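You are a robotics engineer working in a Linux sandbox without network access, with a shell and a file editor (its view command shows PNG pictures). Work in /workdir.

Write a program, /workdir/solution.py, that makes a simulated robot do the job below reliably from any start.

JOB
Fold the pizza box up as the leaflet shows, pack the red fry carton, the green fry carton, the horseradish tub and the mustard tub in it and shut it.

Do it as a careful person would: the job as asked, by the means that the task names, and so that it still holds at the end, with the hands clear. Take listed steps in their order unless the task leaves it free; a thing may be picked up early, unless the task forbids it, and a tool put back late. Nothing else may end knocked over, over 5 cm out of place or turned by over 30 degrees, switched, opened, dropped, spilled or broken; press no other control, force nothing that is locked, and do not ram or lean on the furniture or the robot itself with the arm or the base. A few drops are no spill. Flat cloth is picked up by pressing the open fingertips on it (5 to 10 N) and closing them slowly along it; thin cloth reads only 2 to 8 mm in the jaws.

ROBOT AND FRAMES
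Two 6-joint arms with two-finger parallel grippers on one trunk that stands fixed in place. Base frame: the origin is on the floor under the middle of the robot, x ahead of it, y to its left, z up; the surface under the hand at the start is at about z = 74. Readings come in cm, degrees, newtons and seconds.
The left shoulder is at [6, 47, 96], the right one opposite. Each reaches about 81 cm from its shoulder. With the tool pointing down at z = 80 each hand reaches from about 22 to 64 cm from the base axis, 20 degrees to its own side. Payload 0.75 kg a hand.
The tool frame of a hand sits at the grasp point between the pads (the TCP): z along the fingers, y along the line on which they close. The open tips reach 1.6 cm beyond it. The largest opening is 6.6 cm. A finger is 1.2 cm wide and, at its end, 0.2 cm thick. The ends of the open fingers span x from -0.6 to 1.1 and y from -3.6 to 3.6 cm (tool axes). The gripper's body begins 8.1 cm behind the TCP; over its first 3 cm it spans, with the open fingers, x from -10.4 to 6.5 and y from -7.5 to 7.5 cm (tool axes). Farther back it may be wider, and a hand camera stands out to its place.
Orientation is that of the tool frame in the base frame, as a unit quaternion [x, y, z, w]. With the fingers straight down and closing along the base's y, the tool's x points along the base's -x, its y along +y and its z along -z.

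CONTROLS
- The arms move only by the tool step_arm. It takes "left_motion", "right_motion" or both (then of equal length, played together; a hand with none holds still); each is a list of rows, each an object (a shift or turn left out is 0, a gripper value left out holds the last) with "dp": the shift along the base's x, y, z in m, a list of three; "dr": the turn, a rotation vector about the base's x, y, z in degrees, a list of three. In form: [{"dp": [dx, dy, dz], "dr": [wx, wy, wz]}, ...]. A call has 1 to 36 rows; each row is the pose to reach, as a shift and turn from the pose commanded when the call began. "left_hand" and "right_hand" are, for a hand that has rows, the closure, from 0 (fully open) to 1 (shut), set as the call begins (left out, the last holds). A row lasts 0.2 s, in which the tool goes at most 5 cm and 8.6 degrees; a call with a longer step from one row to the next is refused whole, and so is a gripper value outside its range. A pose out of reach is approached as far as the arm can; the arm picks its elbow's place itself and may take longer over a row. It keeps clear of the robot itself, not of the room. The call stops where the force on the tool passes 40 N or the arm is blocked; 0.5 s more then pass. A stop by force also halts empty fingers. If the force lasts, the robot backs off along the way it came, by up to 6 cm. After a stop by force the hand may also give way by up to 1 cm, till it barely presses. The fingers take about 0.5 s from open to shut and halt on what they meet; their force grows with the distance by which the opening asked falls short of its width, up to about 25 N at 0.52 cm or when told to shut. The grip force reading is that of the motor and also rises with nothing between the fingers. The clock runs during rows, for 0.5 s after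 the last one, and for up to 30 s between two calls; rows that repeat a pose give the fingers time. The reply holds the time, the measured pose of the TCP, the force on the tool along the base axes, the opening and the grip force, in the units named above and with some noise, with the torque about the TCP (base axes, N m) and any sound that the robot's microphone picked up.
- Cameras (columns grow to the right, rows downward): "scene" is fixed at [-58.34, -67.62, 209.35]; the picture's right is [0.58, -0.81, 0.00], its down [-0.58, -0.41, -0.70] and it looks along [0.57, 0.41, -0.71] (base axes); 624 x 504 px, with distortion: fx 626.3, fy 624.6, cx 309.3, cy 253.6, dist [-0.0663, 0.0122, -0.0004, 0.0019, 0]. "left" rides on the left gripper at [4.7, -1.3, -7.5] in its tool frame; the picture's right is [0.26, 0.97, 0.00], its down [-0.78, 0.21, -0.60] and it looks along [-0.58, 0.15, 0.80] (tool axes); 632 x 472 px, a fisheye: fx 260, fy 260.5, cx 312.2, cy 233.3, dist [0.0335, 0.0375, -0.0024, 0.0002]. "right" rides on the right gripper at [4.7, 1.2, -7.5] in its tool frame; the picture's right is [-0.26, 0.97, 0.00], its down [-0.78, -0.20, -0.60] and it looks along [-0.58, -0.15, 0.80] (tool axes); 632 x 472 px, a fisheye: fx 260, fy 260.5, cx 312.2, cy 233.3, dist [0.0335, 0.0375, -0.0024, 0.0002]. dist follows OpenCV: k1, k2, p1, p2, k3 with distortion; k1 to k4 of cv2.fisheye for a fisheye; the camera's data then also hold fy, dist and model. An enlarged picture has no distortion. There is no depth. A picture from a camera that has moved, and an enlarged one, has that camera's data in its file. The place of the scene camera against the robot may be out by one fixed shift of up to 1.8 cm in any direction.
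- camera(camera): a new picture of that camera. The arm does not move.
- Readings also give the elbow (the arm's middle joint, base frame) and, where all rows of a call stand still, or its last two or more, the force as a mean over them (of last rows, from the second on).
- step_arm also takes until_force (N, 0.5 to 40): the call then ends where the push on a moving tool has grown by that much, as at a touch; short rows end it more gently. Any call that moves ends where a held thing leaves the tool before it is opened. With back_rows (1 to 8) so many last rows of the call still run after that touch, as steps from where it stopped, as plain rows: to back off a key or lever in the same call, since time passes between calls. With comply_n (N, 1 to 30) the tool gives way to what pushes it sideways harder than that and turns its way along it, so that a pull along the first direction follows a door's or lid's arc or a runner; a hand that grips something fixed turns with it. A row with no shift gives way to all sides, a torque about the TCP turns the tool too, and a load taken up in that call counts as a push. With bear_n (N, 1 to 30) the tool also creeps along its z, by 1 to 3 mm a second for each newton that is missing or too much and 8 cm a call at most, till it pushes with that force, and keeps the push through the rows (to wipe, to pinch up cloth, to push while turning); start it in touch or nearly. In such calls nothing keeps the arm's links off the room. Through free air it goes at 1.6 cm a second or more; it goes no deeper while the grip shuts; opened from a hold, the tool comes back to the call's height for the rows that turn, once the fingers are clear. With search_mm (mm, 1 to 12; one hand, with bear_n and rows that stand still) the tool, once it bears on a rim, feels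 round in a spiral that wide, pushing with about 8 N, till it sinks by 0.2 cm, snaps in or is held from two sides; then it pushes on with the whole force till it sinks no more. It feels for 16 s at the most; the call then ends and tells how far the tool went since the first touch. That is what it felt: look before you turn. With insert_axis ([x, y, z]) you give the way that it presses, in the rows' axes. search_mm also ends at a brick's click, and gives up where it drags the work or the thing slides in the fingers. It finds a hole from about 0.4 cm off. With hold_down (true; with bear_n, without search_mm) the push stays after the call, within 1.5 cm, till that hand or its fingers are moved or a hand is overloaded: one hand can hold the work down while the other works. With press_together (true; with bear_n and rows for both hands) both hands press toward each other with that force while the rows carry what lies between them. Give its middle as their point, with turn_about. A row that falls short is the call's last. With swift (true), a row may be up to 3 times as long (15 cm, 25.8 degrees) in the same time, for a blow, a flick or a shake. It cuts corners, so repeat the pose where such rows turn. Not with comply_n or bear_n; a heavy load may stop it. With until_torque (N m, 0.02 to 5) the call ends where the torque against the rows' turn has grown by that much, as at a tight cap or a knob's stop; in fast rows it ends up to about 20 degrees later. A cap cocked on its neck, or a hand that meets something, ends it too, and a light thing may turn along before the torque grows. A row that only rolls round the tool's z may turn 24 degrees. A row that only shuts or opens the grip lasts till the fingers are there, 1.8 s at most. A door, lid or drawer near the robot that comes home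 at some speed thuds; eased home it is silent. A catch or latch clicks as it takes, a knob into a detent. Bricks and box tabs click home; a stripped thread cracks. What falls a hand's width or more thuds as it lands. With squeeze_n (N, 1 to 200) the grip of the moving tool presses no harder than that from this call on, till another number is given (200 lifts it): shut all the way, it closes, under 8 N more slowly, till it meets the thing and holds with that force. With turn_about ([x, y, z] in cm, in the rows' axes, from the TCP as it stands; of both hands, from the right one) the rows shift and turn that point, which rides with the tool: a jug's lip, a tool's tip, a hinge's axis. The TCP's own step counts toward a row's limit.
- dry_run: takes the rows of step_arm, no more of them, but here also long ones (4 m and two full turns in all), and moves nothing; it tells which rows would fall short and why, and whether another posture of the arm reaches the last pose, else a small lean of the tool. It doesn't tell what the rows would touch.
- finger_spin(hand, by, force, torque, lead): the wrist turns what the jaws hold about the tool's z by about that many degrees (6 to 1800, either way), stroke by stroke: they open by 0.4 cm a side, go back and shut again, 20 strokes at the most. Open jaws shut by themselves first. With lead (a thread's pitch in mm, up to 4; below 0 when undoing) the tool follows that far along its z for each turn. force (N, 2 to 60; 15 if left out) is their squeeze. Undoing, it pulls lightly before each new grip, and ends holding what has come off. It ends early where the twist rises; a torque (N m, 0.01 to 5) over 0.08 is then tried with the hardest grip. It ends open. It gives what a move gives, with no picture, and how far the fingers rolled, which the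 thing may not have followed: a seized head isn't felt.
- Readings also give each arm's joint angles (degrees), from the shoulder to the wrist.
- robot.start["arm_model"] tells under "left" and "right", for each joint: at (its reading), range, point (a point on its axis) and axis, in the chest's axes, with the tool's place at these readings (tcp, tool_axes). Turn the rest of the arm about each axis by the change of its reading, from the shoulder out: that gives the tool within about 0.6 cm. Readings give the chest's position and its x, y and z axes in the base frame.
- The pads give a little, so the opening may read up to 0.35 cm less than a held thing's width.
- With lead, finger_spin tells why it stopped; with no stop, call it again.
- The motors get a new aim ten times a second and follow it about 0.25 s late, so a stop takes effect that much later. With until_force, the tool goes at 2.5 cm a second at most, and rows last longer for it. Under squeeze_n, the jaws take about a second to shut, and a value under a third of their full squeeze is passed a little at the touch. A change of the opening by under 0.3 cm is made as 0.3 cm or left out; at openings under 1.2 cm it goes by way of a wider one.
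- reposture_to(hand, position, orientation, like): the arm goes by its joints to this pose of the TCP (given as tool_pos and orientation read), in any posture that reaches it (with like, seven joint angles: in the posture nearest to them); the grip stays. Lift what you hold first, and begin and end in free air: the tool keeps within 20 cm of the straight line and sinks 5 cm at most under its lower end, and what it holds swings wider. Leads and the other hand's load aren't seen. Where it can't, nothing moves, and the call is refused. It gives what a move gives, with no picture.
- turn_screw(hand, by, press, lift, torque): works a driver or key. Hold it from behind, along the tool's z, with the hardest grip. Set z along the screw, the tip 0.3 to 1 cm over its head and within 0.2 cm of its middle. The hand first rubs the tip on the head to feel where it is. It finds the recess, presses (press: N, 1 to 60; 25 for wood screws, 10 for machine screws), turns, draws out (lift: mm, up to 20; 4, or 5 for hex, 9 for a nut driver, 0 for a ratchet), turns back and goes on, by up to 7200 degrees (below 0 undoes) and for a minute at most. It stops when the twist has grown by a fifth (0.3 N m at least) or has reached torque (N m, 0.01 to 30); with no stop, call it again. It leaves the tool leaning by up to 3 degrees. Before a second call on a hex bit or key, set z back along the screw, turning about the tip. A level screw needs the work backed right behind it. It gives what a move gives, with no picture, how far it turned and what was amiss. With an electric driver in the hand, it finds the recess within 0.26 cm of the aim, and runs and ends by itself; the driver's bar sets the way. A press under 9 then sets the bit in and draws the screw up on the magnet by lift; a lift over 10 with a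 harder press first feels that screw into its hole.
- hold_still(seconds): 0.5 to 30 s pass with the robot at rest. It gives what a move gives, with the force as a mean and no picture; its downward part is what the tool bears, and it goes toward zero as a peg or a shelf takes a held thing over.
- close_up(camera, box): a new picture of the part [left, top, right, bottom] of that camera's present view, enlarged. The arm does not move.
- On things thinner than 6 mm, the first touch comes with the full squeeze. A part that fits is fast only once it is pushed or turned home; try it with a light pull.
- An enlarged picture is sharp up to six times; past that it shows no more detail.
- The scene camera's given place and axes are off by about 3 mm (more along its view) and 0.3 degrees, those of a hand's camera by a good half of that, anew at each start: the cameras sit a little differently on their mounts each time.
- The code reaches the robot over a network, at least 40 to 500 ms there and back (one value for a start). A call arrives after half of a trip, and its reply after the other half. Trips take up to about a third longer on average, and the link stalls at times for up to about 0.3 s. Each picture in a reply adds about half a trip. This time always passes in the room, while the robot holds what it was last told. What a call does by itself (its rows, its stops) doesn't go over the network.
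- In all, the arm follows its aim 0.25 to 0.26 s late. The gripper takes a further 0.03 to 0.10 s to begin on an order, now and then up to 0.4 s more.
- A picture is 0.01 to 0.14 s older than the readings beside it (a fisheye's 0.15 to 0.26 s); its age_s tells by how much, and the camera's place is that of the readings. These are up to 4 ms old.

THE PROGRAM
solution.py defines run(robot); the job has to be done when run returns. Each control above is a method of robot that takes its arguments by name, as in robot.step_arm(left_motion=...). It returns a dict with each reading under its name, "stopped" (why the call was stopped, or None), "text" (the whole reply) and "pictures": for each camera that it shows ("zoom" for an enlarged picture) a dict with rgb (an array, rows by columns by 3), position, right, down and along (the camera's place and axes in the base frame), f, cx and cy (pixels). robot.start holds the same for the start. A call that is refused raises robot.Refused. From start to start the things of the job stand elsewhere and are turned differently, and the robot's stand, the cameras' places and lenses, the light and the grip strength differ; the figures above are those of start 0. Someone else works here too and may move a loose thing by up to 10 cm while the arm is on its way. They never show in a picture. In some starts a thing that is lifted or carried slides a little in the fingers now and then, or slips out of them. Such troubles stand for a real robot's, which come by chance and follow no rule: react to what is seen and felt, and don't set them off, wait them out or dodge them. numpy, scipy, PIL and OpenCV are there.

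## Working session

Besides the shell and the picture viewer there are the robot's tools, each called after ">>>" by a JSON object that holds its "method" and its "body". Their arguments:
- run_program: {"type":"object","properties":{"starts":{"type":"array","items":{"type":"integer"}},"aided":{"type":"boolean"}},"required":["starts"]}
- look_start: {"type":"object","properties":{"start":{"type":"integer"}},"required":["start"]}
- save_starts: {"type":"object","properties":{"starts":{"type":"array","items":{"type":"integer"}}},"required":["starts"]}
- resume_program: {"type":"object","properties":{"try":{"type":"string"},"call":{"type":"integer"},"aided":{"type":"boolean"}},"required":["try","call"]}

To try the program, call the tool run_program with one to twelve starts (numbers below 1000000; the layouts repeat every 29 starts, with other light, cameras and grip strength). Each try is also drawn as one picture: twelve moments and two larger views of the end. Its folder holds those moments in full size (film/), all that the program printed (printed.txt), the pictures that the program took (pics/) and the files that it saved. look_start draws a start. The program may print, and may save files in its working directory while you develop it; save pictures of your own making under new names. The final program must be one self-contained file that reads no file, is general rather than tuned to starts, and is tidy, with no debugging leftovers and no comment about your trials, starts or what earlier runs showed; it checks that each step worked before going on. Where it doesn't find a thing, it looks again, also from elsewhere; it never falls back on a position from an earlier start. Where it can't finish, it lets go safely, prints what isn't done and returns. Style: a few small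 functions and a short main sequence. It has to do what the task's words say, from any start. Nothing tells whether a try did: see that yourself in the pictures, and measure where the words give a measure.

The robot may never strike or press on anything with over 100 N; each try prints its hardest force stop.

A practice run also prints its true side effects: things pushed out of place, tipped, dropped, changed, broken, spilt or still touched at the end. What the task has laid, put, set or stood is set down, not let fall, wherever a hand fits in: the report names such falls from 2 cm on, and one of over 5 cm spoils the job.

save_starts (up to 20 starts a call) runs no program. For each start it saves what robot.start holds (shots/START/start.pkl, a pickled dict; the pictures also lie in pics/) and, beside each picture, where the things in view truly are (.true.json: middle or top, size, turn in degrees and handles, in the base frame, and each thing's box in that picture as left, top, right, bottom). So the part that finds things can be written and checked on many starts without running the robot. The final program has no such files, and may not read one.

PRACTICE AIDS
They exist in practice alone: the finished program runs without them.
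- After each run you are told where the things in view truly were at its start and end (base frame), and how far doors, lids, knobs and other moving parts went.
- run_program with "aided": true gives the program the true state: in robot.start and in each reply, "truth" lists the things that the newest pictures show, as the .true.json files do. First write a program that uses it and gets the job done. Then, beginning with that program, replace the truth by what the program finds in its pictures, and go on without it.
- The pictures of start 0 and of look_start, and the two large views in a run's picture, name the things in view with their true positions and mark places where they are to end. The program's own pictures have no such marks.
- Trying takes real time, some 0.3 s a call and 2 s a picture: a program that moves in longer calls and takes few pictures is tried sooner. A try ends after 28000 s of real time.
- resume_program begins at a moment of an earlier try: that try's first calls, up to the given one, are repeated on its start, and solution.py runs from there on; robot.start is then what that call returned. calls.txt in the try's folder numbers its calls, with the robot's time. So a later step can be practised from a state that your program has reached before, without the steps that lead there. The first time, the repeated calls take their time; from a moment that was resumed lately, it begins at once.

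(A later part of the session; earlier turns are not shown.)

```bash
cd /workdir/s; cat a_geo.py b_arm.py c_box.py
```

```text
"""Folds a pizza box, packs two fry cartons and two sauce tubs in it and shuts it (cm, degrees, newtons)."""
from collections import namedtuple
from itertools import product

import cv2
import numpy as np
from scipy.ndimage import map_coordinates
from scipy.optimize import least_squares
from scipy.spatial import cKDTree
from scipy.spatial.distance import cdist
from scipy.spatial.transform import Rotation

TABLE = 74.0
X, Y, Z = np.eye(3)
SIGNS = (1, -1)


class Failed(Exception):
    """A step could not be done."""


# ---------------------------------------------------------------- poses

def turn(vector):
    return cv2.Rodrigues(np.radians(np.asarray(vector, float)))[0]


def unit(vector):
    return np.asarray(vector, float) / np.linalg.norm(vector)


def pose(place=(0, 0, 0), axes=np.eye(3)):
    T = np.eye(4)
    T[:3, :3], T[:3, 3] = axes, place
    return T


def inv(T):
    return pose(-T[:3, :3].T @ T[:3, 3], T[:3, :3].T)


def carry(T, points):
    return np.asarray(points, float) @ T[:3, :3].T + T[:3, 3]


def gap(A, B):
    """The shift and the turn that lead from pose A to pose B."""
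    return np.r_[B[:3, 3] - A[:3, 3], Rotation.from_matrix(B[:3, :3] @ A[:3, :3].T).as_rotvec(degrees=True)]


def nudge(T, step):
    return pose(T[:3, 3] + step[:3], turn(step[3:]) @ T[:3, :3])


def shifted(T, shift):
    return pose(T[:3, 3] + shift, T[:3, :3])


def arc(radius, angle, along=0.0):
    """A point in a crease's frame: x is the panel lying flat, z its inner side, y runs along the crease."""
    return np.array([radius * np.cos(np.radians(angle)), along, radius * np.sin(np.radians(angle))])


def hand(tip, pointing, closing, offset=0.0):
    """The tool pose that has the fingertip at tool y = offset on the given point."""
    z = unit(pointing)
    y = unit(closing - z * np.dot(closing, z))
    axes = np.array([np.cross(y, z), y, z]).T
    return pose(tip - axes @ (0.27, offset, 1.6), axes)


def leaning(tip, bearing, lean, flip):
    """A hand on a point that leans towards the given compass bearing, with its fingers side by side."""
    back = turn(Z * bearing) @ X
    return hand(tip, -Z - np.tan(np.radians(lean)) * back, flip * np.cross(Z, back))


def astride(H, tip, elevation, offset, flip, tilt=0):
    """A hand across the crease H that comes from the given elevation; offset > 0 means its outer finger's tip."""
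    return H @ hand(tip, -arc(1, elevation, np.tan(np.radians(tilt))), flip * arc(1, elevation - 90), flip * offset)


def slanting(H, tip, angle, tilt, end, flip, offset=0.0, out=0.0):
    """A hand with its pads at an angle about the crease H. It points along the crease from the given end,
    or by tilt towards it; offset > 0 means the tip of the finger that is ahead in the sense of folding."""
    pointing = -end * Y * np.cos(np.radians(tilt)) - arc(np.sin(np.radians(tilt)), angle)
    return H @ hand(tip - out * pointing, pointing, flip * arc(1, angle + 90), flip * offset)


def along_axes(H, vector):
    return H[:3, :3] @ np.asarray(vector, float)


# ---------------------------------------------------------------- arms

JOINTS = [0, 1, 3, 4, 5, 6]
UPPER, FORE, TOOL = np.array([5.95, 0, 30]), 30.0, 20.0
FRICTION = np.array([0.3, 0.5, 0.45, 0.17, 0.18, 0.33])
STIFFNESS = np.array([100.0, 400, 400, 30, 65, 18])
SAG = np.array([0, 0.9, 0.45, 0, 0, 0])
OPEN = 6.6
FINGER = np.array([(.3, .3, 1, .6), (.3, .55, -.1, .8), (-.2, .85, -1.4, .9), (.9, .85, -1.4, .9), (-.7, 1.3, -3.2, 1.1),
                   (1.3, 1.3, -3.2, 1.1), (-1.2, 1.7, -5.5, 1.4), (1.6, 1.7, -5.5, 1.4)])
PALM = np.array([(x, y, -9, 1.9) for x in (-2.2, 1.4) for y in (-6, -3, 0, 3, 6)] + [
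    (5, 0, -7.6, 1.7), (-5.5, 0, -11.5, 1.8), (-9, 0, -11.8, 3), (0, 0, -12, 3), (0, 0, -16, 3.5), (0, 0, -20, 3.6)])
FINGERS = 2 * len(FINGER)


class Arm:
    """Kinematics of one arm, with what has been learnt of its reading errors and its sag."""

    def __init__(self, name, start):
        model, camera = start['arm_model'][name], start['pictures'][name]
        self.name, self.sign = name, (-1 if name == 'left' else 1)
        self.shoulder = np.add(model['point'][1], start['chest position'])
        self.limits = np.array(model['range'])[JOINTS]
        self.limits[2, 1] = 157
        self.q = np.array(model['at'])[JOINTS]
        self.goal = self.q.copy()
        self.error = np.zeros(15)
        self.bias, self.slack, self.push = -SAG, np.zeros(6), np.zeros(3)
        self.width, self.force, self.adrift = OPEN, np.zeros(3), False
        self.sent = pose(self.chain(self.q + self.bias)[0][:3, 3], np.diag([-1.0, 1, -1]))
        self.mount = inv(self.chain(self.q)[0]) @ camera_pose(camera)

    def chain(self, q):
        """The tool's pose, the joints' axes and a point on each."""
        upper = turn(Z * self.sign * q[0]) @ turn(Y * q[1])
        fore = upper @ turn(Y * q[2]) @ turn(Z * self.sign * q[3])
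        tool = fore @ turn(Y * q[4]) @ turn(Z * self.sign * q[5])
        elbow = self.shoulder + upper @ UPPER
        wrist = elbow + FORE * fore[:, 2]
        axes = [Z * self.sign, upper[:, 1], upper[:, 1], fore[:, 2] * self.sign, fore[:, 1], tool[:, 2] * self.sign]
        return pose(wrist + TOOL * tool[:, 2], tool), np.array(axes), np.array([self.shoulder] * 2 + [elbow] + [wrist] * 3)

    def tool(self, q=None, error=None):
        error = self.error if error is None else error
        return shifted(self.chain((self.q if q is None else q) + error[:6])[0], error[6:9])

    def eye(self, q=None, error=None):
        error = self.error if error is None else error
        return self.tool(q, error) @ self.mount @ pose(error[9:12], turn(error[12:]))

    def solve(self, T, near=None, margin=1.5):
        """The joint readings for a tool pose, or None where it is out of reach."""
        wrist = T[:3, 3] - TOOL * T[:3, 2] - self.error[6:9] - self.shoulder
        upper, crook = np.linalg.norm(UPPER), np.arctan2(UPPER[0], UPPER[2])
        cosine = (wrist @ wrist - upper ** 2 - FORE ** 2) / (2 * upper * FORE)
        if abs(cosine) > np.cos(np.radians(3.5 * margin)):
            return None
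        bend, swing = np.arccos(cosine), np.arctan2(wrist[1], wrist[0])
        rise = np.arctan2(np.hypot(*wrist[:2]), wrist[2]) - np.arctan2(FORE * np.sin(bend), upper + FORE * cosine) - crook
        M = (turn(Z * np.degrees(swing)) @ turn(Y * np.degrees(rise + bend + crook))).T @ T[:3, :3]
        found = [np.degrees([self.sign * swing, rise, bend + crook, self.sign * np.arctan2(s * M[1, 2], s * M[0, 2]),
                             s * np.arccos(np.clip(M[2, 2], -1, 1)), self.sign * np.arctan2(s * M[2, 1], -s * M[2, 0])])
                 - self.error[:6] for s in (1, -1)]
        q = found[0] if near is None else min(found, key=lambda q: abs(q[3] - near[3]))
        return q if np.all((q > self.limits[:, 0] + margin) & (q < self.limits[:, 1] - margin)) else None

    def spheres(self, q=None, width=None):
        """Fingers, hand and forearm as spheres (x, y, z, radius), the fingers first."""
        T, _, points = self.chain((self.goal if q is None else q) + self.error[:6])
        finger = FINGER + [0, (self.width if width is None else width) / 2, 0, 0]
        parts = np.r_[finger, finger * [1, -1, 1, 1], PALM]
        fore = points[3] + np.linspace(0.15, 1, 7)[:, None] * (points[2] - points[3])
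        return np.c_[np.r_[carry(T, parts[:, :3]), fore] + self.error[6:9], np.r_[parts[:, 3], [3.6] * 7]]

    def body(self):
        """The whole arm as spheres, where it is now."""
        elbow = self.chain(self.q)[2][2]
        return np.r_[self.spheres(self.q), np.c_[np.linspace(self.shoulder - 15 * Z, self.shoulder, 4), [6] * 4], np.c_[np.linspace(self.shoulder, elbow, 9), [4.5] * 9]]

    def plan(self, way, speed=3.0, spin=6.0):
        """Steps (joint readings, push) through tool poses, each of which may come paired with a push."""
        T0, push0, q, steps = self.tool(self.goal), self.push, self.goal, []
        for stop in way:
            T, push = stop if isinstance(stop, tuple) else (stop, np.zeros(3))
            d = gap(T0, T)
            n = int(np.ceil(max(np.linalg.norm(d[:3]) / speed, np.linalg.norm(d[3:]) / spin, np.linalg.norm(push - push0) / 3, 0.1)))
            for share in np.arange(1, n + 1) / n:
                last, q = q, self.solve(nudge(T0, d * share), q)
                if q is None or np.abs(q - last).max() > 60:
                    raise Failed(f'the {self.name} arm cannot reach {T[:3, 3].round()}')
                steps.append((q, push0 + (push - push0) * share))
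            T0, push0 = T, push
        return steps

    def command(self, q, push):
        """The pose to send for a step: it leads the joints by their sag, their friction and the strain of the push."""
        self.slack = np.clip(self.slack + (q - self.goal) / 0.1, -1, 1)
        self.goal, self.push = q, push
        T, axes, points = self.chain(q)
        strain = np.cross(axes, carry(T, 1.6 * Z) - points) @ push / STIFFNESS
        return self.chain(q + self.bias + FRICTION * self.slack + strain)[0]

    def learn(self):
        self.bias = np.clip(self.bias + np.clip(self.goal - self.q, -1, 1), -SAG - 1.5, 1.5 - SAG)
        self.goal = self.q.copy()


class Rig:
    """The robot's calls, keeping both arms' state up to date."""

    def __init__(self, robot):
        self.robot = robot
        self.arms = [Arm(name, robot.start) for name in ('left', 'right')]
        self.clicks, self.held = 0, None
        self.greys, self.scene_error = {}, np.zeros(6)
        self.box, self.items, self.fixed = None, {}, np.zeros((0, 3))
        self.note(robot.start)

    def other(self, arm):
        return self.arms[arm is self.arms[0]]

    def note(self, reply):
        for arm in self.arms:
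            arm.q = np.array(reply[arm.name + '_joint angles'])[JOINTS]
            arm.force = np.array(reply[arm.name + '_wrist_force'])
            arm.width = reply[arm.name + '_finger_gap']
        self.clicks += reply['text'].count('click')
        return reply

    def look(self, camera):
        return self.robot.camera(camera=camera)['pictures'][camera]

    def wait(self, seconds):
        self.note(self.robot.hold_still(seconds=seconds))

    def play(self, paths, grips={}, rest=0, **options):
        """Runs planned steps of one or both arms; tells whether they ran to their end."""
        count = max(map(len, paths.values())) + rest
        marks = [[arm.sent for arm in paths]]
        for k in range(count):
            steps = [(A, gap(A, arm.command(*path[min(k, len(path) - 1)]))) for A, (arm, path) in zip(marks[-1], paths.items())]
            n = 1 + int(max(max(np.linalg.norm(d[:3]) / 4.8, np.linalg.norm(d[3:]) / 8.4) for _, d in steps))
            marks += [[nudge(A, d * share) for A, d in steps] for share in np.arange(1, n + 1) / n]
        for first in range(1, len(marks), 36):
            for arm, poses in zip(paths, zip(*marks[first:first + 36])):
                options[arm.name + '_motion'] = [{'dp': (d[:3] / 100).tolist(), 'dr': d[3:].tolist()} for d in (gap(arm.sent, T) for T in poses)]
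                arm.sent = poses[-1]
                if arm in grips:
                    options[arm.name + '_hand'] = float(np.clip(1 - grips[arm] / OPEN, 0, 1))
            reply = self.note(self.robot.step_arm(**options))
            if reply['stopped']:
                for arm in self.arms:
                    arm.goal, arm.sent, arm.push, arm.adrift = arm.q.copy(), arm.chain(arm.q)[0], np.zeros(3), True
                return False
            for arm in paths:
                if f'{arm.name} hand out of reach' in reply['text']:
                    self.resume(arm)
                    return False
        return True

    def move(self, arm, way, speed=3.0, spin=6.0, grip=None, **options):
        return self.play({arm: arm.plan(way, speed, spin)}, {} if grip is None else {arm: grip}, **options)

    def resume(self, arm):
        """A stop leaves the commanded pose unknown; this sets it anew, in free air."""
        arm.sent = arm.command(arm.q, np.zeros(3))
        self.note(self.robot.reposture_to(hand=arm.name, position=arm.sent[:3, 3].tolist(),
                                          orientation=Rotation.from_matrix(arm.sent[:3, :3]).as_quat().tolist()))
        arm.adrift = False

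    def insist(self, arm, way, within=0.12, most=22):
        """Pushes harder along the given way till the tool has got as far as it was sent."""
        for _ in range(4):
            T = arm.tool(arm.goal)
            short = (T[:3, 3] - arm.tool()[:3, 3]) @ way
            if short < within or arm.push @ way > most or not self.move(arm, [(T, arm.push + way * min(4, 5 * short + 0.5))], rest=1):
                return

    def settle(self, arm, T, within=0.12):
        """Brings the tool onto T in free air by its readings."""
        for _ in range(2):
            arm.learn()
            if np.linalg.norm(arm.tool()[:3, 3] - T[:3, 3]) < within:
                return
            self.move(arm, [T], 1.5, 3, rest=1)
        arm.learn()


# ---------------------------------------------------------------- the box
# Its frame: the middle of the floor, y towards the lid, the front at -y; a side s is +1 or -1 along x.

def both(half):
    return half + [(-x, y) for x, y in half[::-1]]


CARD, WALL = 0.28, 5.32
PANELS = {  # name: (parent, a point of the crease, the way from the crease into the panel, outline lying flat)
    'floor': (None, None, None, both([(9.15, -9.65), (9.15, 9.65)])),
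    'front': ('floor', (0, -9.65), -Y, both([(9.25, -9.65), (9.25, -14.96)])),
    'top': ('front', (0, -14.96), -Y, both([(9.1, -14.96), (8.92, -15.64)])),
    'inner': ('top', (0, -15.64), -Y, both([(8.9, -15.64), (8.6, -20.85)])),
    'back': ('floor', (0, 9.65), Y, both([(9.15, 9.65), (9.15, 14.96)])),
    'lid': ('back', (0, 14.96), Y, both([(8.8, 14.96), (8.8, 33.26)])),
    'flap': ('lid', (0, 33.26), Y, both([(8.24, 33.26), (7.06, 37.77)]))}
for _s in (1, -1):
    PANELS['side', _s] = ('floor', (9.15 * _s, 0), X * _s, [(x * _s, y) for x, y in [(9.15, -9.4), (14.47, -9.4), (14.47, 9.4), (9.15, 9.4)]])
    PANELS['wing', _s] = ('lid', (8.7 * _s, 24), X * _s, [(x * _s, y) for x, y in [
        (8.7, 15.35), (10.05, 16.1), (11.25, 17.15), (12.27, 18.65), (13.22, 20.55), (13.22, 30.88), (8.7, 32.66)]])
    for _name, _e in (('front ear', -1), ('back ear', 1)):
        PANELS[_name, _s] = (('side', _s), (9.15 * _s, 9.32 * _e), Y * _e, [(x * _s, y * _e) for x, y in [
            (9.5, 9.32), (14.28, 9.32), (14.28, 13.3), (13.3, 15.35), (9.5, 15.35)]])


def filled(outline, height=0.0, step=1.0):
    """Points that cover a flat outline."""
    outline = np.array(outline, np.float32)
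    grid = product(*[np.linspace(lo, hi, int((hi - lo) / step) + 2) for lo, hi in zip(outline.min(0), outline.max(0))])
    return np.array([(x, y, height) for x, y in grid if cv2.pointPolygonTest(outline, (float(x), float(y)), True) > -0.3])


def flat_crease(name):
    _, point, out, _ = PANELS[name]
    return pose((*point, CARD / 2), np.array([out, np.cross(Z, out), Z]).T)


def standing(x, y, yaw, height=0.0):
    return pose((x, y, TABLE + height), turn(Z * yaw))


SHEETS = {name: filled(panel[3], CARD / 2) for name, panel in PANELS.items()}
CREASES = {name: flat_crease(name) for name in PANELS if name != 'floor'}


class Box:
    """Where the box stands and how far each crease is folded; frames carry the panels there from the flat blank."""

    def __init__(self, place, angles=()):
        self.place = np.array(place, float)
        self.angles = {**dict.fromkeys(CREASES, 0.0), **dict(angles)}
        self.floor = standing(*self.place)
        self.frames = {'floor': self.floor}
        for name, C in CREASES.items():
            parent, angle = self.frames[PANELS[name][0]], self.angles[name]
            self.frames[name] = parent @ C @ pose(axes=turn(-Y * angle)) @ inv(C) if angle else parent

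    def bent(self, angles):
        return Box(self.place, {**self.angles, **angles})

    def crease(self, name, along=0.0):
        return self.frames[PANELS[name][0]] @ CREASES[name] @ pose(Y * along)

    def points(self):
        return np.concatenate([carry(self.frames[name], sheet) for name, sheet in SHEETS.items()])


# ---------------------------------------------------------------- the things to pack
# Their frame: the middle of the underside, x along the length.

Kind = namedtuple('Kind', 'outline width height turns')
CARTON = Kind(both([(5.9, -2.7), (5.9, 2.7)]), 5.4, 2.4, (0, 180))
TUB = Kind([tuple(arc(2.55, angle)[::2]) for angle in range(0, 360, 20)], 5.1, 2.7, range(0, 360, 30))
KINDS = {'red fry carton': CARTON, 'green fry carton': CARTON, 'horseradish tub': TUB, 'mustard tub': TUB}
TOPS = {name: filled(kind.outline, kind.height) for name, kind in KINDS.items()}
```

```bash
cd /workdir/s; cat d_cam.py e_move.py
```

```text
# ---------------------------------------------------------------- pictures

def camera_pose(picture):
    return pose(picture['position'], Rotation.from_matrix(np.array([picture['right'], picture['down'], picture['along']]).T).as_matrix())


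def project(picture, eye, points):
    """The pixels of points, seen from the camera pose eye."""
    x, y, z = np.moveaxis(carry(inv(eye), points), -1, 0)
    k = picture.get('dist')
    if picture.get('model') == 'fisheye':
        r = np.hypot(x, y) + 1e-9
        angle = np.arctan2(r, z)
        scale = angle * np.polyval([*k[::-1], 1], angle ** 2) / r
        u, v = x * scale, y * scale
    else:
        u, v = x / np.maximum(z, 1e-3), y / np.maximum(z, 1e-3)
        if k is not None:
            r2 = u * u + v * v
            scale = np.polyval([k[4], k[1], k[0], 1], r2)
            u, v = u * scale + 2 * k[2] * u * v + k[3] * (r2 + 2 * u * u), v * scale + k[2] * (r2 + 2 * v * v) + 2 * k[3] * u * v
    return np.stack([picture['cx'] + picture['f'] * u, picture['cy'] + picture.get('fy', picture['f']) * v], -1)


def ramp(values, low, high):
    return np.clip((values - low) / (high - low), 0, 1)


def grid(height=0.0, step=0.5):
    """Points over the table, x along the rows and y along the columns."""
    x, y = np.meshgrid(np.arange(12, 92, step), np.arange(-66, 72, step), indexing='ij')
    return np.dstack([x, y, np.full_like(x, TABLE + height)])


def sampled(image, pixels):
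    pixels = np.asarray(pixels, np.float32)
    return cv2.remap(image, pixels[..., 0], pixels[..., 1], cv2.INTER_LINEAR)


class View:
    """A picture in colours relative to the table's grey, with the parts that the arms hide marked."""

    def __init__(self, rig, picture, arm=None):
        self.picture, self.arm, self.q = picture, arm, arm and arm.q.copy()
        self.aim(rig)
        logs = np.log(cv2.GaussianBlur(picture['rgb'].astype(np.float32), (0, 0), 0.7) + 3)
        self.seen = self.unhidden(rig)
        if arm not in rig.greys:
            rig.greys[arm] = self.grey(logs)
        red, green, blue = np.moveaxis(logs - rig.greys[arm], -1, 0)
        self.warmth, self.redness, self.light = red - blue, red - green, green

    def aim(self, rig):
        self.eye = self.arm.eye(self.q) if self.arm else nudge(camera_pose(self.picture), rig.scene_error)

    def pixels(self, points):
        return project(self.picture, self.eye, points)

    def unhidden(self, rig):
        seen = np.ones(self.picture['rgb'].shape[:2], np.float32)
        if self.arm:
            cv2.circle(seen, (int(self.picture['cx']), int(self.picture['cy'])), 500, 0, 2 * int(500 - 1.2 * self.picture['f']))
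        for arm in rig.arms:
            spheres = arm.spheres(arm.q)[:FINGERS] if arm is self.arm else arm.body()
            local = carry(inv(self.eye), spheres[:, :3])
            for pixel, radius, point in zip(self.pixels(spheres[:, :3]), spheres[:, 3], local):
                distance = np.linalg.norm(point)
                if point[2] > 0.2 * distance:
                    cv2.circle(seen, tuple(pixel.astype(int).tolist()), int(self.picture['f'] * (radius + 0.1 + distance / 150) / distance), 0, -1)
        return seen

    def grey(self, logs):
        """The table's colour: that of the coolest of the well lit parts before the robot."""
        pixels = self.pixels(grid(step=1)[15:55, 30:120])
        colours = sampled(logs, pixels)[sampled(self.seen, pixels) > 0.9]
        colours = colours[colours[:, 1] > np.percentile(colours[:, 1], 60) - 0.45]
        warmth = colours[:, 0] - colours[:, 2]
        return np.median(colours[np.abs(warmth - np.percentile(warmth, 20)) < 0.07], 0).astype(np.float32)

    def evidence(self, name):
        """From -1 (something else) over 0 (not known) to 1 (the named thing)."""
        lit, fries = ramp(self.light, -1.3, -0.9), ramp(self.warmth, 0.6, 0.9) * ramp(self.redness, 0.8, 0.6)
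        red, green = ramp(self.redness, 0.55, 0.85), ramp(self.redness, -0.15, -0.4)
        value = {'box': lambda: (2 * ramp(self.warmth, 0.1, 0.36) - 0.7) * lit - 0.3,
                 'table': lambda: 2 * ramp(np.abs(self.warmth), 0.22, 0.14) * ramp(np.abs(self.redness - self.warmth / 2), 0.08, 0.05)
                 * ramp(self.light, -0.75, -0.55) * ramp(self.light, 0.5, 0.35) - 1,
                 'red fry carton': lambda: 2 * np.maximum(fries, red) - 1 - 3 * green,
                 'green fry carton': lambda: 2 * np.maximum(fries, green) - 1 - 3 * red,
                 'horseradish tub': lambda: 2 * ramp(self.light - self.warmth / 2, -0.2, 0.6) - 1,
                 'mustard tub': lambda: 2 * ramp(self.warmth - 2 * self.redness, 0.3, 0.8) * ramp(self.warmth, 0.6, 0.9) - 1}[name]()
        return value * self.seen

    def covered(self, outlines):
        mask = np.zeros(self.seen.shape, np.uint8)
        for outline in outlines:
            cv2.fillPoly(mask, [np.clip(self.pixels(outline) * 8, -1e5, 1e5).astype(np.int32)], 1, shift=3)
        return mask


def plan_view(views, name, height=0.0):
    """The evidence for a thing on a level plane, as the mean over the views."""
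    total, weight = 0, 1e-3
    for view in views:
        pixels = view.pixels(grid(height))
        total, weight = total + sampled(view.evidence(name), pixels), weight + sampled(view.seen, pixels)
    return total / weight


def search(image, outlines, yaws):
    """The score and the place at which flat outlines best stand out from their surroundings in a plan view."""
    size = 2 * int(2 * max(np.linalg.norm(outline, axis=1).max() for outline in outlines) + 5) + 1
    found = []
    for yaw in yaws:
        inside = np.zeros((size, size), np.uint8)
        for outline in outlines:
            cv2.fillPoly(inside, [(8 * (2 * outline @ turn(Z * yaw)[1::-1, :2].T + size // 2)).astype(np.int32)], 1, shift=3)
        ring = cv2.dilate(inside, np.ones((7, 7))) - inside
        scores = cv2.filter2D(image, -1, (inside / inside.sum() - ring / ring.sum()) / 2)
        best = np.unravel_index(scores.argmax(), scores.shape)
        found.append((scores[best], (*grid()[best][:2], yaw)))
    return max(found)


# ---------------------------------------------------------------- choosing postures and getting there

PLATFORM = np.array([(17.5, y, z) for y in range(-56, 57, 3) for z in (79, 83)] + [(8, 0, z) for z in range(84, 140, 3)], float)


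def clutter(rig, skip=None):
    return np.concatenate([rig.fixed] + [carry(T, TOPS[name]) for name, T in rig.items.items() if name != skip])


def around(rig, skip=None):
    return np.r_[rig.box.points() if rig.box else np.zeros((0, 3)), clutter(rig, skip)]


def room(rig, arm, q, things, width=None, first=0, alone=False):
    """The least distance of the arm's spheres, from the given one on, to table, things and the other arm."""
    own = arm.spheres(q, width)
    part = own[first:]
    least = min((part[:, 2] - part[:, 3]).min() - TABLE, (cdist(part[:, :3], np.r_[things, PLATFORM]) - part[:, 3:]).min())
    if alone:
        return least
    other = rig.other(arm).spheres()
    return min(least, (cdist(own[:, :3], other[:, :3]) - own[:, 3:] - other[:, 3]).min() - 1)


def trial(arm, poses):
    """The joint readings at a row of poses, or None where the arm cannot follow it with ease."""
    readings = [arm.solve(poses[0], margin=5)]
    for A, B in zip(poses, poses[1:]):
        q, d = readings[-1], gap(A, B)
        n = 1 + int(np.linalg.norm(d[3:]) / 9)
        for k in range(1, n + 1):
            if q is not None:
                last, q = q, arm.solve(nudge(A, d * k / n), q, 5)
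                if q is not None and np.abs(q - last).max() > 45:
                    return None
        readings.append(q)
    return None if readings[-1] is None else np.array(readings)


def choose(rig, arms, options, poses, things, cost=lambda *option: 0, alone=False):
    """The arm and option whose poses are in reach, with room around the hand, and at the least cost."""
    found = []
    for arm, option in product(arms, options):
        readings = trial(arm, poses(*option))
        if readings is not None:
            stretch = max(0, 50 - readings[:, 2].min()) / 10 + max(0, 25 - np.abs(readings[:, 4]).min()) / 5 \
                + max(0, np.abs(readings[:, 5]).max() - 145) / 8
            found.append((cost(*option) + stretch + np.abs(readings[0] - arm.goal).max() / 200, arm, option, readings))
    best = None
    for price, arm, option, readings in sorted(found, key=lambda entry: entry[0]):
        if best is None or price < best[0]:
            least = min(room(rig, arm, q, things, OPEN, FINGERS, alone) for q in readings)
            price += 3 * max(0, 2 - least)
            if least > 0 and (best is None or price < best[0]):
                best = price, arm, option
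    if best is None:
        raise Failed('no posture reaches the work')
    return best[1:]


def joint_path(arm, stops):
    path = []
    for a, b in zip(stops, stops[1:]):
        marks = [arm.tool(a + (b - a) * share) for share in np.linspace(0, 1, 7)]
        steps = np.array([gap(A, B) for A, B in zip(marks, marks[1:])])
        n = int(np.ceil(6 * max(np.linalg.norm(steps[:, :3], axis=1).max() / 3.5, np.linalg.norm(steps[:, 3:], axis=1).max() / 7.2, 0.01)))
        path += [a + (b - a) * k / n for k in range(1, n + 1)]
    return path


def travel(rig, arm, T, grip=None):
    """Goes through free air to T, lifting or drawing in on the way as far as is needed."""
    if arm.adrift:
        rig.resume(arm)
    here, there = arm.tool(arm.goal), arm.solve(T)
    if there is None:
        raise Failed(f'the {arm.name} arm cannot reach {T[:3, 3].round()}')
    width, things = max(arm.width, grip or 0), around(rig)
    wanted = min(2.5, room(rig, arm, arm.goal, things, width), room(rig, arm, there, things, width)) - 0.3
    best = None
    for up, over, inward in sorted(product((0, 4, 9, 16), (0, 4, 9, 16), (0, 10, 20)), key=sum):
        stops = [arm.solve(shifted(A, Z * lift + inward * unit((arm.shoulder - A[:3, 3]) * (1, 1, 0))), near)
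                 for A, lift, near in ((here, up, arm.goal), (T, over, there))]
        if all(q is not None for q in stops):
            path = joint_path(arm, [arm.goal, *stops, there])
            least = min(room(rig, arm, q, things, width) for q in path)
            if best is None or least > best[0]:
                best = least, path
            if least > wanted:
                break
    if best is None or best[0] < min(0, wanted):
        raise Failed(f'the {arm.name} arm has no free way')
    if not rig.play({arm: [(q, np.zeros(3)) for q in best[1]]}, {arm: grip} if width == grip else {}):
        raise Failed(f'the {arm.name} arm was stopped on its way')
    if grip is not None and grip < width:
        rig.move(arm, [T], grip=grip)


def approach(rig, arm, hover, grip, look=None):
    """Goes to a pose over the work, looks at the work from there and corrects the pose."""
    for _ in range(3):
        T = hover()
        travel(rig, arm, T, grip)
        look() if look else observe(rig, eyes=[arm])
        if np.linalg.norm(gap(T, hover())[:3]) < 1:
            return rig.settle(arm, hover())
    raise Failed('the work does not stay in its place')


def lift_off(rig, arm, height=3):
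    T = arm.tool()
    rig.move(arm, [shifted(T, 0.3 * Z), shifted(T, height * Z)])


def park(rig, arm):
    travel(rig, arm, leaning(np.array([27, -38 * arm.sign, TABLE + 20]), 180, 0, -1), OPEN)
```

```bash
cd /workdir/s; cat f_fold.py
```

```text
# ---------------------------------------------------------------- holding and sliding

def release(rig):
    if rig.held:
        lift_off(rig, rig.held[0])
        rig.held = None


def hold(rig, arm, spot, away, press, coming=({},), bearings=range(0, 360, 15)):
    """Presses the box down at a spot, the hand as far towards away (box axes) as can be and clear of the coming folds."""
    release(rig)

    def at(bearing, lean, flip, height=0.0):
        return rig.box.floor @ leaning(np.add(spot, height * Z), bearing, lean, flip)

    def cost(bearing, lean, flip):
        return lean / 15 - (carry(inv(rig.box.floor) @ at(bearing, lean, flip), PALM[:, :3]) @ away - PALM[:, 3]).min() / 2

    things = np.concatenate([clutter(rig)] + [rig.box.bent(angles).points() for angles in coming])
    _, option = choose(rig, [arm], list(product(bearings, (15, 25, 35, 45, 55), SIGNS)), lambda *o: [at(*o), at(*o, 7)], things, cost, alone=True)
    say('hold', option)
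    travel(rig, arm, at(*option, 2.1), OPEN)
    rig.settle(arm, at(*option, 2.1))
    rig.move(arm, [at(*option, 0.5), (at(*option), -Z * press)], speed=1)
    rig.held = arm, spot, away, press, coming, bearings


def steady(rig):
    """A stop of either arm takes the push off the holding hand; this puts it back."""
    if rig.held and not rig.held[0].push.any():
        hold(rig, *rig.held)


def slide(rig, arms, where, goal, spots, width, press, look=None):
    """Slides a thing over the table with two fingertips pressed on one of the spots on it."""
    def at(spot, bearing, lean, flip, share=0.0, height=0.0):
        return nudge(where(), gap(where(), goal) * share) @ leaning(spots[spot] + height * Z, bearing, lean, flip)

    options = product(range(len(spots)), range(0, 360, 20), (0, 15, 30) if width == OPEN else (30, 40, 50), SIGNS)
    arm, option = choose(rig, arms, list(options), lambda *o: [at(*o, 0, 3), at(*o), at(*o, 1)], rig.fixed,
                         lambda spot, bearing, lean, flip: lean / 10 + spot)
    say('slide', arm.name, option)
    approach(rig, arm, lambda: at(*option, 0, 2.1), width, look)
    way = gap(where(), goal)[:3]
    pull = 0.4 * press * way / max(1, np.linalg.norm(way)) - press * Z
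    rig.move(arm, [at(*option, 0, 0.5), (at(*option), -press * Z), (at(*option, 0.1), pull), (at(*option, 1), pull)], speed=1.2, spin=3, rest=2)
    lift_off(rig, arm)


def drag(rig, arm, place):
    release(rig)
    goal = standing(*place)
    for _ in range(4):
        off = gap(rig.box.floor, goal)
        if np.linalg.norm(off[:3]) < 1.2 and abs(off[5]) < 3:
            return
        park(rig, rig.other(arm))
        slide(rig, [arm], lambda: rig.box.floor, goal, [4 * Y + 0.4 * Z, 0.4 * Z], OPEN, 8)
        rig.box = Box(place, rig.box.angles)
        observe(rig, eyes=[arm])
        tell(rig, 'dragged')
    raise Failed('the box does not slide')


# ---------------------------------------------------------------- folding

def prying(H, inset, flip, tilt, level, width=OPEN, height=CARD / 2):
    return astride(H, np.array([-inset, 0, height]), level, -width / 2, flip, tilt)


def pry(rig, arm, name, length, inset, along, flip, tilt):
    """Lifts a flat panel: one fingertip bears on the card behind its crease, the other takes the edge, and the hand rocks back."""
    for level in (88, 88, 87.3, 88.7) * 2:
        def at(*more):
            return prying(rig.box.crease(name, along), inset, flip, tilt, *more)

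        def rocking(rise, width, press):
            return at(level + rise, width), along_axes(rig.box.crease(name), (-3, 0, -press))

        approach(rig, arm, lambda: at(level, OPEN, 1.5), OPEN)
        held = rig.move(arm, [at(level, OPEN, 0.5), (at(level), -19 * Z)], speed=1)
        held = held and rig.move(arm, [rocking(0, length + inset - 0.15, 19)], grip=length - 1.2, squeeze_n=11, rest=6)
        tell(rig, 'taken', arm.width)
        for rises in ((1, 2, 4, 6, 8, 10, 12, 15, 18, 21), range(24, 43, 3)):
            press = 18 if rises[0] == 1 or np.linalg.norm(arm.force) < 27 else 11
            held = held and rig.move(arm, [rocking(rise, arm.width, press) for rise in rises]) and arm.width > length - 1.0
        if held:
            rig.move(arm, [rocking(rise, arm.width, 7) for rise in (38, 33, 28)])
            rig.move(arm, [at(level + 24, OPEN, 0.6), at(level, OPEN, 0.7), at(level, OPEN, 3)], grip=OPEN, squeeze_n=200)
        else:
            rig.move(arm, [shifted(arm.tool(), 3 * Z)], grip=OPEN, squeeze_n=200)
        steady(rig)
        observe(rig, {name: 23 * held}, [arm])
        tell(rig, 'pried', held)
        if rig.box.frames[name if name != 'top' else 'inner'][2, 2] < np.cos(np.radians(12)):
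            return
    raise Failed('a panel would not come off the table')


def raise_side(rig, arm, name):
    """Pries a side wall off the table and pushes it so far over that it springs back to upright."""
    inset, s = 6 - WALL, name[1]
    hold(rig, rig.other(arm), (-2.2 * s, 5.5, 0.4), Y, 15, [{('side', 1): 90, ('side', -1): 90}])

    def at(along, flip, tilt, tip):
        return astride(rig.box.crease(name, along), tip, np.interp(tip[2], (0, 3), (88.5, 90)), OPEN / 2, flip, tilt)

    def poses(along, flip, tilt):
        return [prying(rig.box.crease(name, along), inset, flip, tilt, level) for level in (130, 88.5)] + [at(along, flip, tilt, arc(WALL, a)) for a in (90, 150)]

    def pushing(angle):
        tip = arc(WALL, angle) - (0.06, 0, 1.3 - angle / 200) if angle < 90 else arc(WALL - 0.8, angle) + arc(CARD / 2, angle - 90)
        across = np.interp(angle, (20, 90, 130), (2, 4, 6))
        inward = 1 + across * np.tan(np.radians(60 - angle)) if angle < 60 else 0
        return at(*option, tip), along_axes(rig.box.crease(name), arc(across, angle + 90) - arc(inward, angle))

    _, option = choose(rig, [arm], list(product((-3 * s, -5 * s, -7 * s), SIGNS, range(-25, 26, 5))), poses, around(rig),
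                       lambda along, flip, tilt: abs(tilt) / 5 + abs(along) / 2)
    say('panel', name, option)
    if rig.box.angles[name] < 12:
        pry(rig, arm, name, WALL, inset, *option)
    travel(rig, arm, at(*option, np.array([WALL + 0.4, 0, 2.8])), OPEN)
    rig.settle(arm, at(*option, np.array([WALL + 0.4, 0, 2.8])))
    rig.move(arm, [at(*option, np.array([WALL + 0.3, 0, 0.4]))], speed=1)
    if rig.move(arm, [pushing(angle) for angle in np.linspace(19, 150, 20)], speed=1, rest=1):
        rig.insist(arm, -Z)
        tell(rig, 'top', arm.force.round(), arm.push)
        rig.wait(15)
    rig.move(arm, [at(*option, arc(WALL - 0.7, angle)) for angle in np.linspace(130, 75, 5)] + [at(*option, np.array([1.5, 0, 7]))], speed=1.5)
    return observe(rig, {name: 86}, [arm]).angles[name] > 65


def fold_ear(rig, arm, name):
    """Takes a front ear from above and turns it so far that it springs back square to its wall."""
    side = PANELS[name][0]
    end = np.sign(rig.box.bent({side: 90}).crease(name)[2, 1])

    def at(flip, angle, box=None):
        H = (box or rig.box.bent({side: 90})).crease(name, 3.2 * end)
        return slanting(H, arc(3.4, angle), angle, 0, end, flip)

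    def over():
        return pose(at(flip, rig.box.angles[name], rig.box)[:3, 3], at(flip, 20)[:3, :3])

    _, (flip,) = choose(rig, [arm], [(1,), (-1,)], lambda flip: [at(flip, a) for a in (20, 60, 100, 157)], around(rig))
    approach(rig, arm, lambda: shifted(over(), 3 * Z), 4.5)
    rig.move(arm, [over(), at(flip, 20)], speed=1.5)
    rig.move(arm, [at(flip, 20)], grip=0, squeeze_n=10, rest=5)
    rig.move(arm, [at(flip, a) for a in np.linspace(20, 157, 24)[1:]], spin=6.5, rest=6)
    rig.wait(5)
    rig.move(arm, [at(flip, a) for a in np.linspace(157, 90, 12)[1:]], spin=6.5)
    rig.move(arm, [shifted(at(flip, 90), up * Z) for up in (0, 0, 0, 4)], grip=2.5, squeeze_n=200)
    return observe(rig, {name: 88}, [arm]).angles[name] > 60


def rolled(front, fold, radius=3.5):
    """A point on the inner wall's outer face and the way to push it, in the front crease's frame, for a fold of up to 180 over the wall's top."""
    box = Box((0, 0, 0), {'front': front, 'top': min(fold, 90), 'inner': max(0, fold - 90)})
    tip = arc(radius, box.angles['inner']) + arc(CARD / 2, box.angles['inner'] - 90)
    return carry(inv(box.crease('front')) @ box.crease('inner'), tip), arc(1, front + fold + 90)


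def raise_front(rig, arm, name):
    """Pries the front's end off the table, gets under it and pushes the wall up and its top over."""
    hold(rig, rig.other(arm), (0, 5.5, 0.4), Y, 15)
    way = [(np.array([11.9, 0, 3]), 0 * Z, 85), (np.array([11.6, 0, 0.6]), 0 * Z, 65), (np.array([9.9, 0, 0.6]), 0 * Z, 58)]
    way += [(*rolled(front, 22, np.interp(front, (20, 70), (3.5, 2))), max(58, front)) for front in np.linspace(20, 90, 8)]
    way += [(*rolled(90, fold, 2), 90) for fold in np.linspace(22, 95, 6)[1:]]

    def poses(flip, tilt):
        return [astride(rig.box.crease(name), tip, elevation, OPEN / 2, flip, tilt) for tip, _, elevation in way]

    _, option = choose(rig, [arm], list(product(SIGNS, range(-20, 21, 10))), lambda *o: poses(*o)[::2], around(rig), lambda flip, tilt: abs(tilt) / 10)
    say('sweep', option)
    if rig.box.frames['inner'][2, 2] > np.cos(np.radians(12)):
        pry(rig, arm, 'top', 5.89, 0.2, 0, *option)
    first, *path = poses(*option)
    travel(rig, arm, first, OPEN)
    rig.settle(arm, first)
    pushes = [along_axes(rig.box.crease(name), (2 if k < 10 else 8) * push) for k, (_, push, _) in enumerate(way[1:])]
    rig.move(arm, list(zip(path, pushes)), speed=1.2, rest=6)
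    tell(rig, 'sweep', arm.force.round())
    rig.move(arm, path[:9:-1] + [shifted(path[10], 3 * Z)], speed=1.5)
    return observe(rig, {name: 50, 'top': 45}, [arm]).angles[name] > 30


def roll_front(rig, arm, name):
    """Folds the inner wall down between the fingers, squeezes the double wall and draws it down till the tabs click."""
    def at(flip, tip, width, push=0):
        return astride(rig.box.crease('front'), np.array(tip, float), 90, -width / 2, flip), -push * Z

    _, (flip,) = choose(rig, [arm], [(1,), (-1,)], lambda flip: [at(flip, tip, OPEN)[0] for tip in ((5, 0, 8), (-4, 0, 6), (-4, 0, 1))], around(rig))
    approach(rig, arm, lambda: at(flip, rolled(50, 50)[0] + 3 * X, OPEN)[0], OPEN)
    rig.move(arm, [at(flip, rolled(angle, angle)[0], OPEN, 3 * (angle > 70)) for angle in np.linspace(50, 90, 6)], speed=1.5)
    rig.move(arm, [at(flip, rolled(90, 90)[0], 4.4, 3)], grip=4.4, speed=0.5)
    rig.move(arm, [at(flip, (-3.9, 0, 3), 4.4, 5)], speed=0.7)
    rig.move(arm, [at(flip, (-1.6, 0, 0.6), 2, 8), at(flip, (-0.8, 0, 0.8), 1, 3)], speed=0.6, grip=0, squeeze_n=14, rest=2)
    tell(rig, 'closed', arm.width, arm.force.round())
    rig.clicks = 0
    for squeeze in (9, 13, 17):
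        for push in (0, -5, 5, -5, 0):
            rig.move(arm, [at(flip, (-arm.width, 0, 1), arm.width + 0.15, push)], grip=0, squeeze_n=200, rest=2)
            tell(rig, 'squeezed', arm.width, arm.force.round())
            if arm.width < 0.95:
                break
        for push in range(16, 45, 7):
            if not rig.clicks and arm.force[2] < 28 and arm.tool()[2, 3] > TABLE + 2:
                rig.move(arm, [at(flip, (-0.85, 0, 0.5), 1, push)], grip=0, squeeze_n=squeeze, rest=1)
                tell(rig, 'pushed', push, arm.width, arm.force.round())
        rig.move(arm, [at(flip, (-0.85, 0, 0.5), 1)])
        if rig.clicks:
            break
        rig.move(arm, [at(flip, (-1.2, 0, 1.2), 1.7)], grip=1.7, squeeze_n=200, rest=1)
    T = at(flip, (-0.85, 0, 0.8), 1)[0]
    rig.move(arm, [T, T, T, shifted(T, 6 * Z)], grip=4 if rig.clicks else OPEN, squeeze_n=200)
    if rig.clicks:
        locked = {'front': 89.5, 'top': 81.5, 'inner': 98, **{(part, s): 90 for part in ('side', 'front ear') for s in SIGNS}}
        rig.box = rig.box.bent(locked)
    observe(rig, {} if rig.clicks else {'front': 60, 'top': 55, 'inner': 55}, [arm])
    return rig.clicks > 0


def push_ear(rig, arm, name):
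    """Pushes a back ear round with the shut fingers, far enough that it stays square to its wall."""
    start = rig.box.angles[name] - 18

    def at(bearing, lean, flip, angle):
        H = rig.box.crease(name, 4.3 * np.sign(rig.box.crease(name)[2, 1]))
        T, normal = leaning(carry(H, arc(4, angle)), bearing, lean, flip), along_axes(H, arc(1, angle + 90))
        thickness = CARD / 2 + np.abs(normal @ T[:3, :3]) @ (0.6, 0.35, 0.7)
        return shifted(T, 0.8 * T[:3, 2] - thickness * normal), 2 * normal * (angle > start)

    _, option = choose(rig, [arm], list(product(range(0, 360, 30), (0, 10, 20, 30, 40, 50), SIGNS)), lambda *o: [at(*o, a)[0] for a in (start, 60, 157)],
                       around(rig), lambda bearing, lean, flip: lean / 12)
    say('ear', option)
    approach(rig, arm, lambda: shifted(at(*option, start)[0], 2.5 * Z), 0)
    rig.move(arm, [at(*option, a) for a in np.linspace(start, 157, 16)], speed=1.2, rest=20)
    tell(rig, 'ear top')
    rig.move(arm, [at(*option, a)[0] for a in (135, 112, 90, 70)] + [shifted(at(*option, 70)[0], 3 * Z)], speed=1.5)
    return observe(rig, {name: 94}, [arm]).angles[name] > 65


def raise_lid(rig, arm, name):
    """Pries the flap off the table, gets under the lid and pushes the back wall up."""
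    way = [(np.array([28.9, 0, 3]), 85), (np.array([28.6, 0, 0.5]), 65), (np.array([26.0, 0, 0.5]), 50)]
    way += [(arc(25.7, angle), 50) for angle in (*np.linspace(5, 104, 12), 90, 75, 60)] + [(arc(30, 52), 50)]

    def poses(flip, tilt):
        return [astride(rig.box.crease(name), tip, elevation, OPEN / 2, flip, tilt) for tip, elevation in way]

    if rig.box.frames['flap'][2, 2] > np.cos(np.radians(12)):
        _, option = choose(rig, [arm], list(product((0, -3, 3), SIGNS, range(-20, 21, 10))),
                           lambda along, *o: [prying(rig.box.crease('flap', along), 1.3, *o, level) for level in (130, 88.5)],
                           around(rig), lambda along, flip, tilt: abs(along) / 2 + abs(tilt) / 10)
        say('lid pry', option)
        pry(rig, arm, 'flap', 4.51, 1.3, *option)
    _, option = choose(rig, [arm], list(product(SIGNS, range(-40, 41, 10))), lambda *o: poses(*o)[::2], clutter(rig), lambda flip, tilt: abs(tilt) / 10)
    say('lid sweep', option)
    first, *path = poses(*option)
    travel(rig, arm, first, OPEN)
    rig.settle(arm, first)
    rig.move(arm, path[:14], speed=1.5)
    rig.wait(10)
    rig.move(arm, path[14:])
    return observe(rig, {name: 34, 'lid': -1, 'flap': 23}, [arm]).frames['lid'][2, 2] < np.cos(np.radians(18))


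def bend(rig, arm, name, alongs, end, tilts, top):
    """Takes a panel that stands free by its faces and rolls it round its crease."""
    start = rig.box.angles[name]

    def at(flip, tilt, along, angle, out=0.0):
        return slanting(rig.box.crease(name), arc(3 - tilt / 150, angle, along), angle, tilt, end, flip, 0, out)

    _, option = choose(rig, [arm], list(product(SIGNS, tilts, alongs)), lambda *o: [at(*o, start, 4)] + [at(*o, a) for a in np.linspace(start, top, 4)],
                       clutter(rig), lambda flip, tilt, along: abs(tilt - tilts[0]) / 10 + abs(along - alongs[0]) / 3)
    say('bend', name, option)
    approach(rig, arm, lambda: at(*option, start, 4), OPEN)
    rig.move(arm, [at(*option, start)], speed=1.5)
    rig.move(arm, [at(*option, start)], grip=0, squeeze_n=200, rest=2)
    tell(rig, 'pinched', arm.width)
    rig.move(arm, [at(*option, a) for a in np.linspace(start, top, 20)[1:]], spin=7, rest=15)
    tell(rig, 'rolled', arm.width, arm.force.round())
    rig.move(arm, [at(*option, a) for a in np.linspace(top, 75, 8)[1:]], spin=7)
    rig.move(arm, [at(*option, 75, out) for out in (0, 0, 0, 4.5)], grip=2.5)


def crimp(rig, arm, name):
    """Bites a bent wing flat against the lid, so that it stays square when it is let go."""
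    def at(flip, tilt, angle, width, inset, lift=2.0, out=0.0):
        return slanting(rig.box.crease(name, 4.4 * name[1]), np.array([-inset, 0, lift]), angle, -tilt, name[1], flip, width / 2, out)

    _, option = choose(rig, [arm], list(product(SIGNS, (35, 25, 15, 5, 0))), lambda *o: [at(*o, 138, 4.9, 1, -1.5, 6), at(*o, 138, 4.9, 1), at(*o, 165, 1, 4.5)],
                       clutter(rig), lambda flip, tilt: -tilt / 10)
    say('crimp', name, option)
    approach(rig, arm, lambda: at(*option, 138, 5.2, 0.9, -1.8, 6), 5.2)
    rig.move(arm, [at(*option, 138, 5.2, 0.9, -1.8), at(*option, 138, 5.2, 1.0)], speed=1.5)
    for angle, width, inset in ((146, 4.7, 1.7), (154, 4.2, 3), (160, 3.8, 4.6)):
        rig.move(arm, [at(*option, angle, width, inset)], grip=width, rest=1)
    rig.move(arm, [at(*option, 168, 1, 4.2)], grip=0, speed=0.4, rest=15)
    tell(rig, 'shut', arm.width, arm.force.round())
    rig.move(arm, [at(*option, 160, OPEN, 2.5, -0.8, out) for out in (0, 0, 6)], grip=OPEN, speed=1.5)


def fold_wing(rig, arm, name):
    if rig.box.angles[name] < 50:
        bend(rig, arm, name, (4.6 * name[1],), name[1], (20, 10, 30, 0), 128)
        steady(rig)
        observe(rig, {name: 70, 'flap': 0}, [arm])
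        tell(rig, 'bent')
    if rig.box.angles[name] >= 50:
        crimp(rig, arm, name)
        observe(rig, {name: 98}, [arm])
    return rig.box.angles[name] > 85


def fold_flap(rig, arm, name):
    """The flap is left springy: pressing on the front wall, it is what keeps the box shut."""
    bend(rig, arm, name, (0, -2 * arm.sign, -4 * arm.sign), -arm.sign, (70, 80, 75, 65, 60, 90), 116)
    return observe(rig, {name: 63}, [arm]).angles[name] > 45


def lower_lid(rig, arm):
    """Pushes the lid over with one finger while the other comes to back the box; gives the poses that go on to shut it."""
    rest = rig.box.angles['back'], rig.box.angles['lid']

    def pushing(back, lid, radius, off=0.3):
        tip = arc(5.31, back) + arc(radius, back + lid) + arc(off, back + lid - 90)
        return tip, max(25 if radius < 16 else 15, np.degrees(np.arcsin(np.clip(-tip[0] / OPEN, 0, 1))) * (radius < 7))

    def poses(flip, tilt):
        return [astride(rig.box.crease('back'), tip, elevation, -OPEN / 2, flip, tilt) for tip, elevation in way]

    way = [(pushing(*rest, 16.5, 2.5)[0] + 3 * X, 15), pushing(*rest, 16.5, 1.5)]
    way += [pushing(back, rest[1], 16.5, 0.6) for back in np.linspace(rest[0], 88, 6)] + [pushing(90, 5, 12), pushing(90, 12, 5.9)]
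    way += [pushing(90, lid, 5.9) for lid in (25, 35, 45, 55, 72, 83, 89, 94)]
    _, option = choose(rig, [arm], list(product(SIGNS, range(-40, 41, 10))), poses, clutter(rig), lambda flip, tilt: abs(tilt) / 10)
    say('shut', option)
    approach(rig, arm, lambda: poses(*option)[0], OPEN)
    path = poses(*option)
    rig.move(arm, path[1:-3], speed=1.2, rest=1)
    return path[-3:]


def shut(rig, arm, name):
    """Lowers the lid with one hand while the other tucks the flap in behind the front wall."""
    helper = rig.other(arm)
    hold(rig, helper, (0, -9.75, 5.6), 0 * Y, 10, [{'back': 90, name: angle, 'flap': 99} for angle in (45, 60, 75, 90)], [270])
    lower, deeper, home = lower_lid(rig, arm)
    rig.held = None
    rig.move(helper, [shifted(helper.tool(), along_axes(rig.box.floor, shift)) for shift in ((0, 0, 0.6), (0, -6, 2))])
    box = observe(rig, {'back': 90, name: 67}, [helper])
    tell(rig, 'let go')
    hinge = np.array([-19.3, 0, 5.31])
    touch = carry(inv(box.crease('front')) @ box.crease('flap'), arc(3.7, box.angles['flap']))
    slope = np.degrees(np.arctan2(*(touch - hinge)[::-2])) - 0.5
    stops = [touch + (2, 0, 0.7), touch + (0.5, 0, 0.2)]
    stops += [hinge + arc(*polar) for polar in ((17, slope), (17, 4), (17.1, 1.2), (17.9, 2.2), (20, 4), (25, 9))]

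    def tucking(flip, tilt):
        return [astride(box.crease('front'), tip, 25, 0, flip, tilt) for tip in stops]

    _, option = choose(rig, [helper], list(product(SIGNS, range(-40, 41, 10))), tucking, clutter(rig), lambda flip, tilt: abs(tilt) / 10)
    say('tuck', option)
    first, *tuck = tucking(*option)
    travel(rig, helper, first, 0)
    rig.settle(helper, first)
    rig.move(helper, tuck[:2], speed=0.5, rest=2)
    rig.play({helper: helper.plan(tuck[2:4], 0.5), arm: arm.plan([lower], 0.15)}, rest=2)
    rig.play({helper: helper.plan(tuck[4:5], 0.2), arm: arm.plan([(deeper, -3 * Z)], 0.2)}, rest=2)
    rig.move(helper, tuck[5:], speed=1)
    rig.move(arm, [(home, -8 * Z)], speed=0.4, rest=25)
    rig.move(arm, [shifted(home, along_axes(box.floor, shift)) for shift in ((0, 0.3, 0.5), (0, 8, 16))])
    box = observe(rig, {'back': 88, name: 93, 'flap': 86}, [helper])
    return box.angles['back'] + box.angles[name] > 176
```

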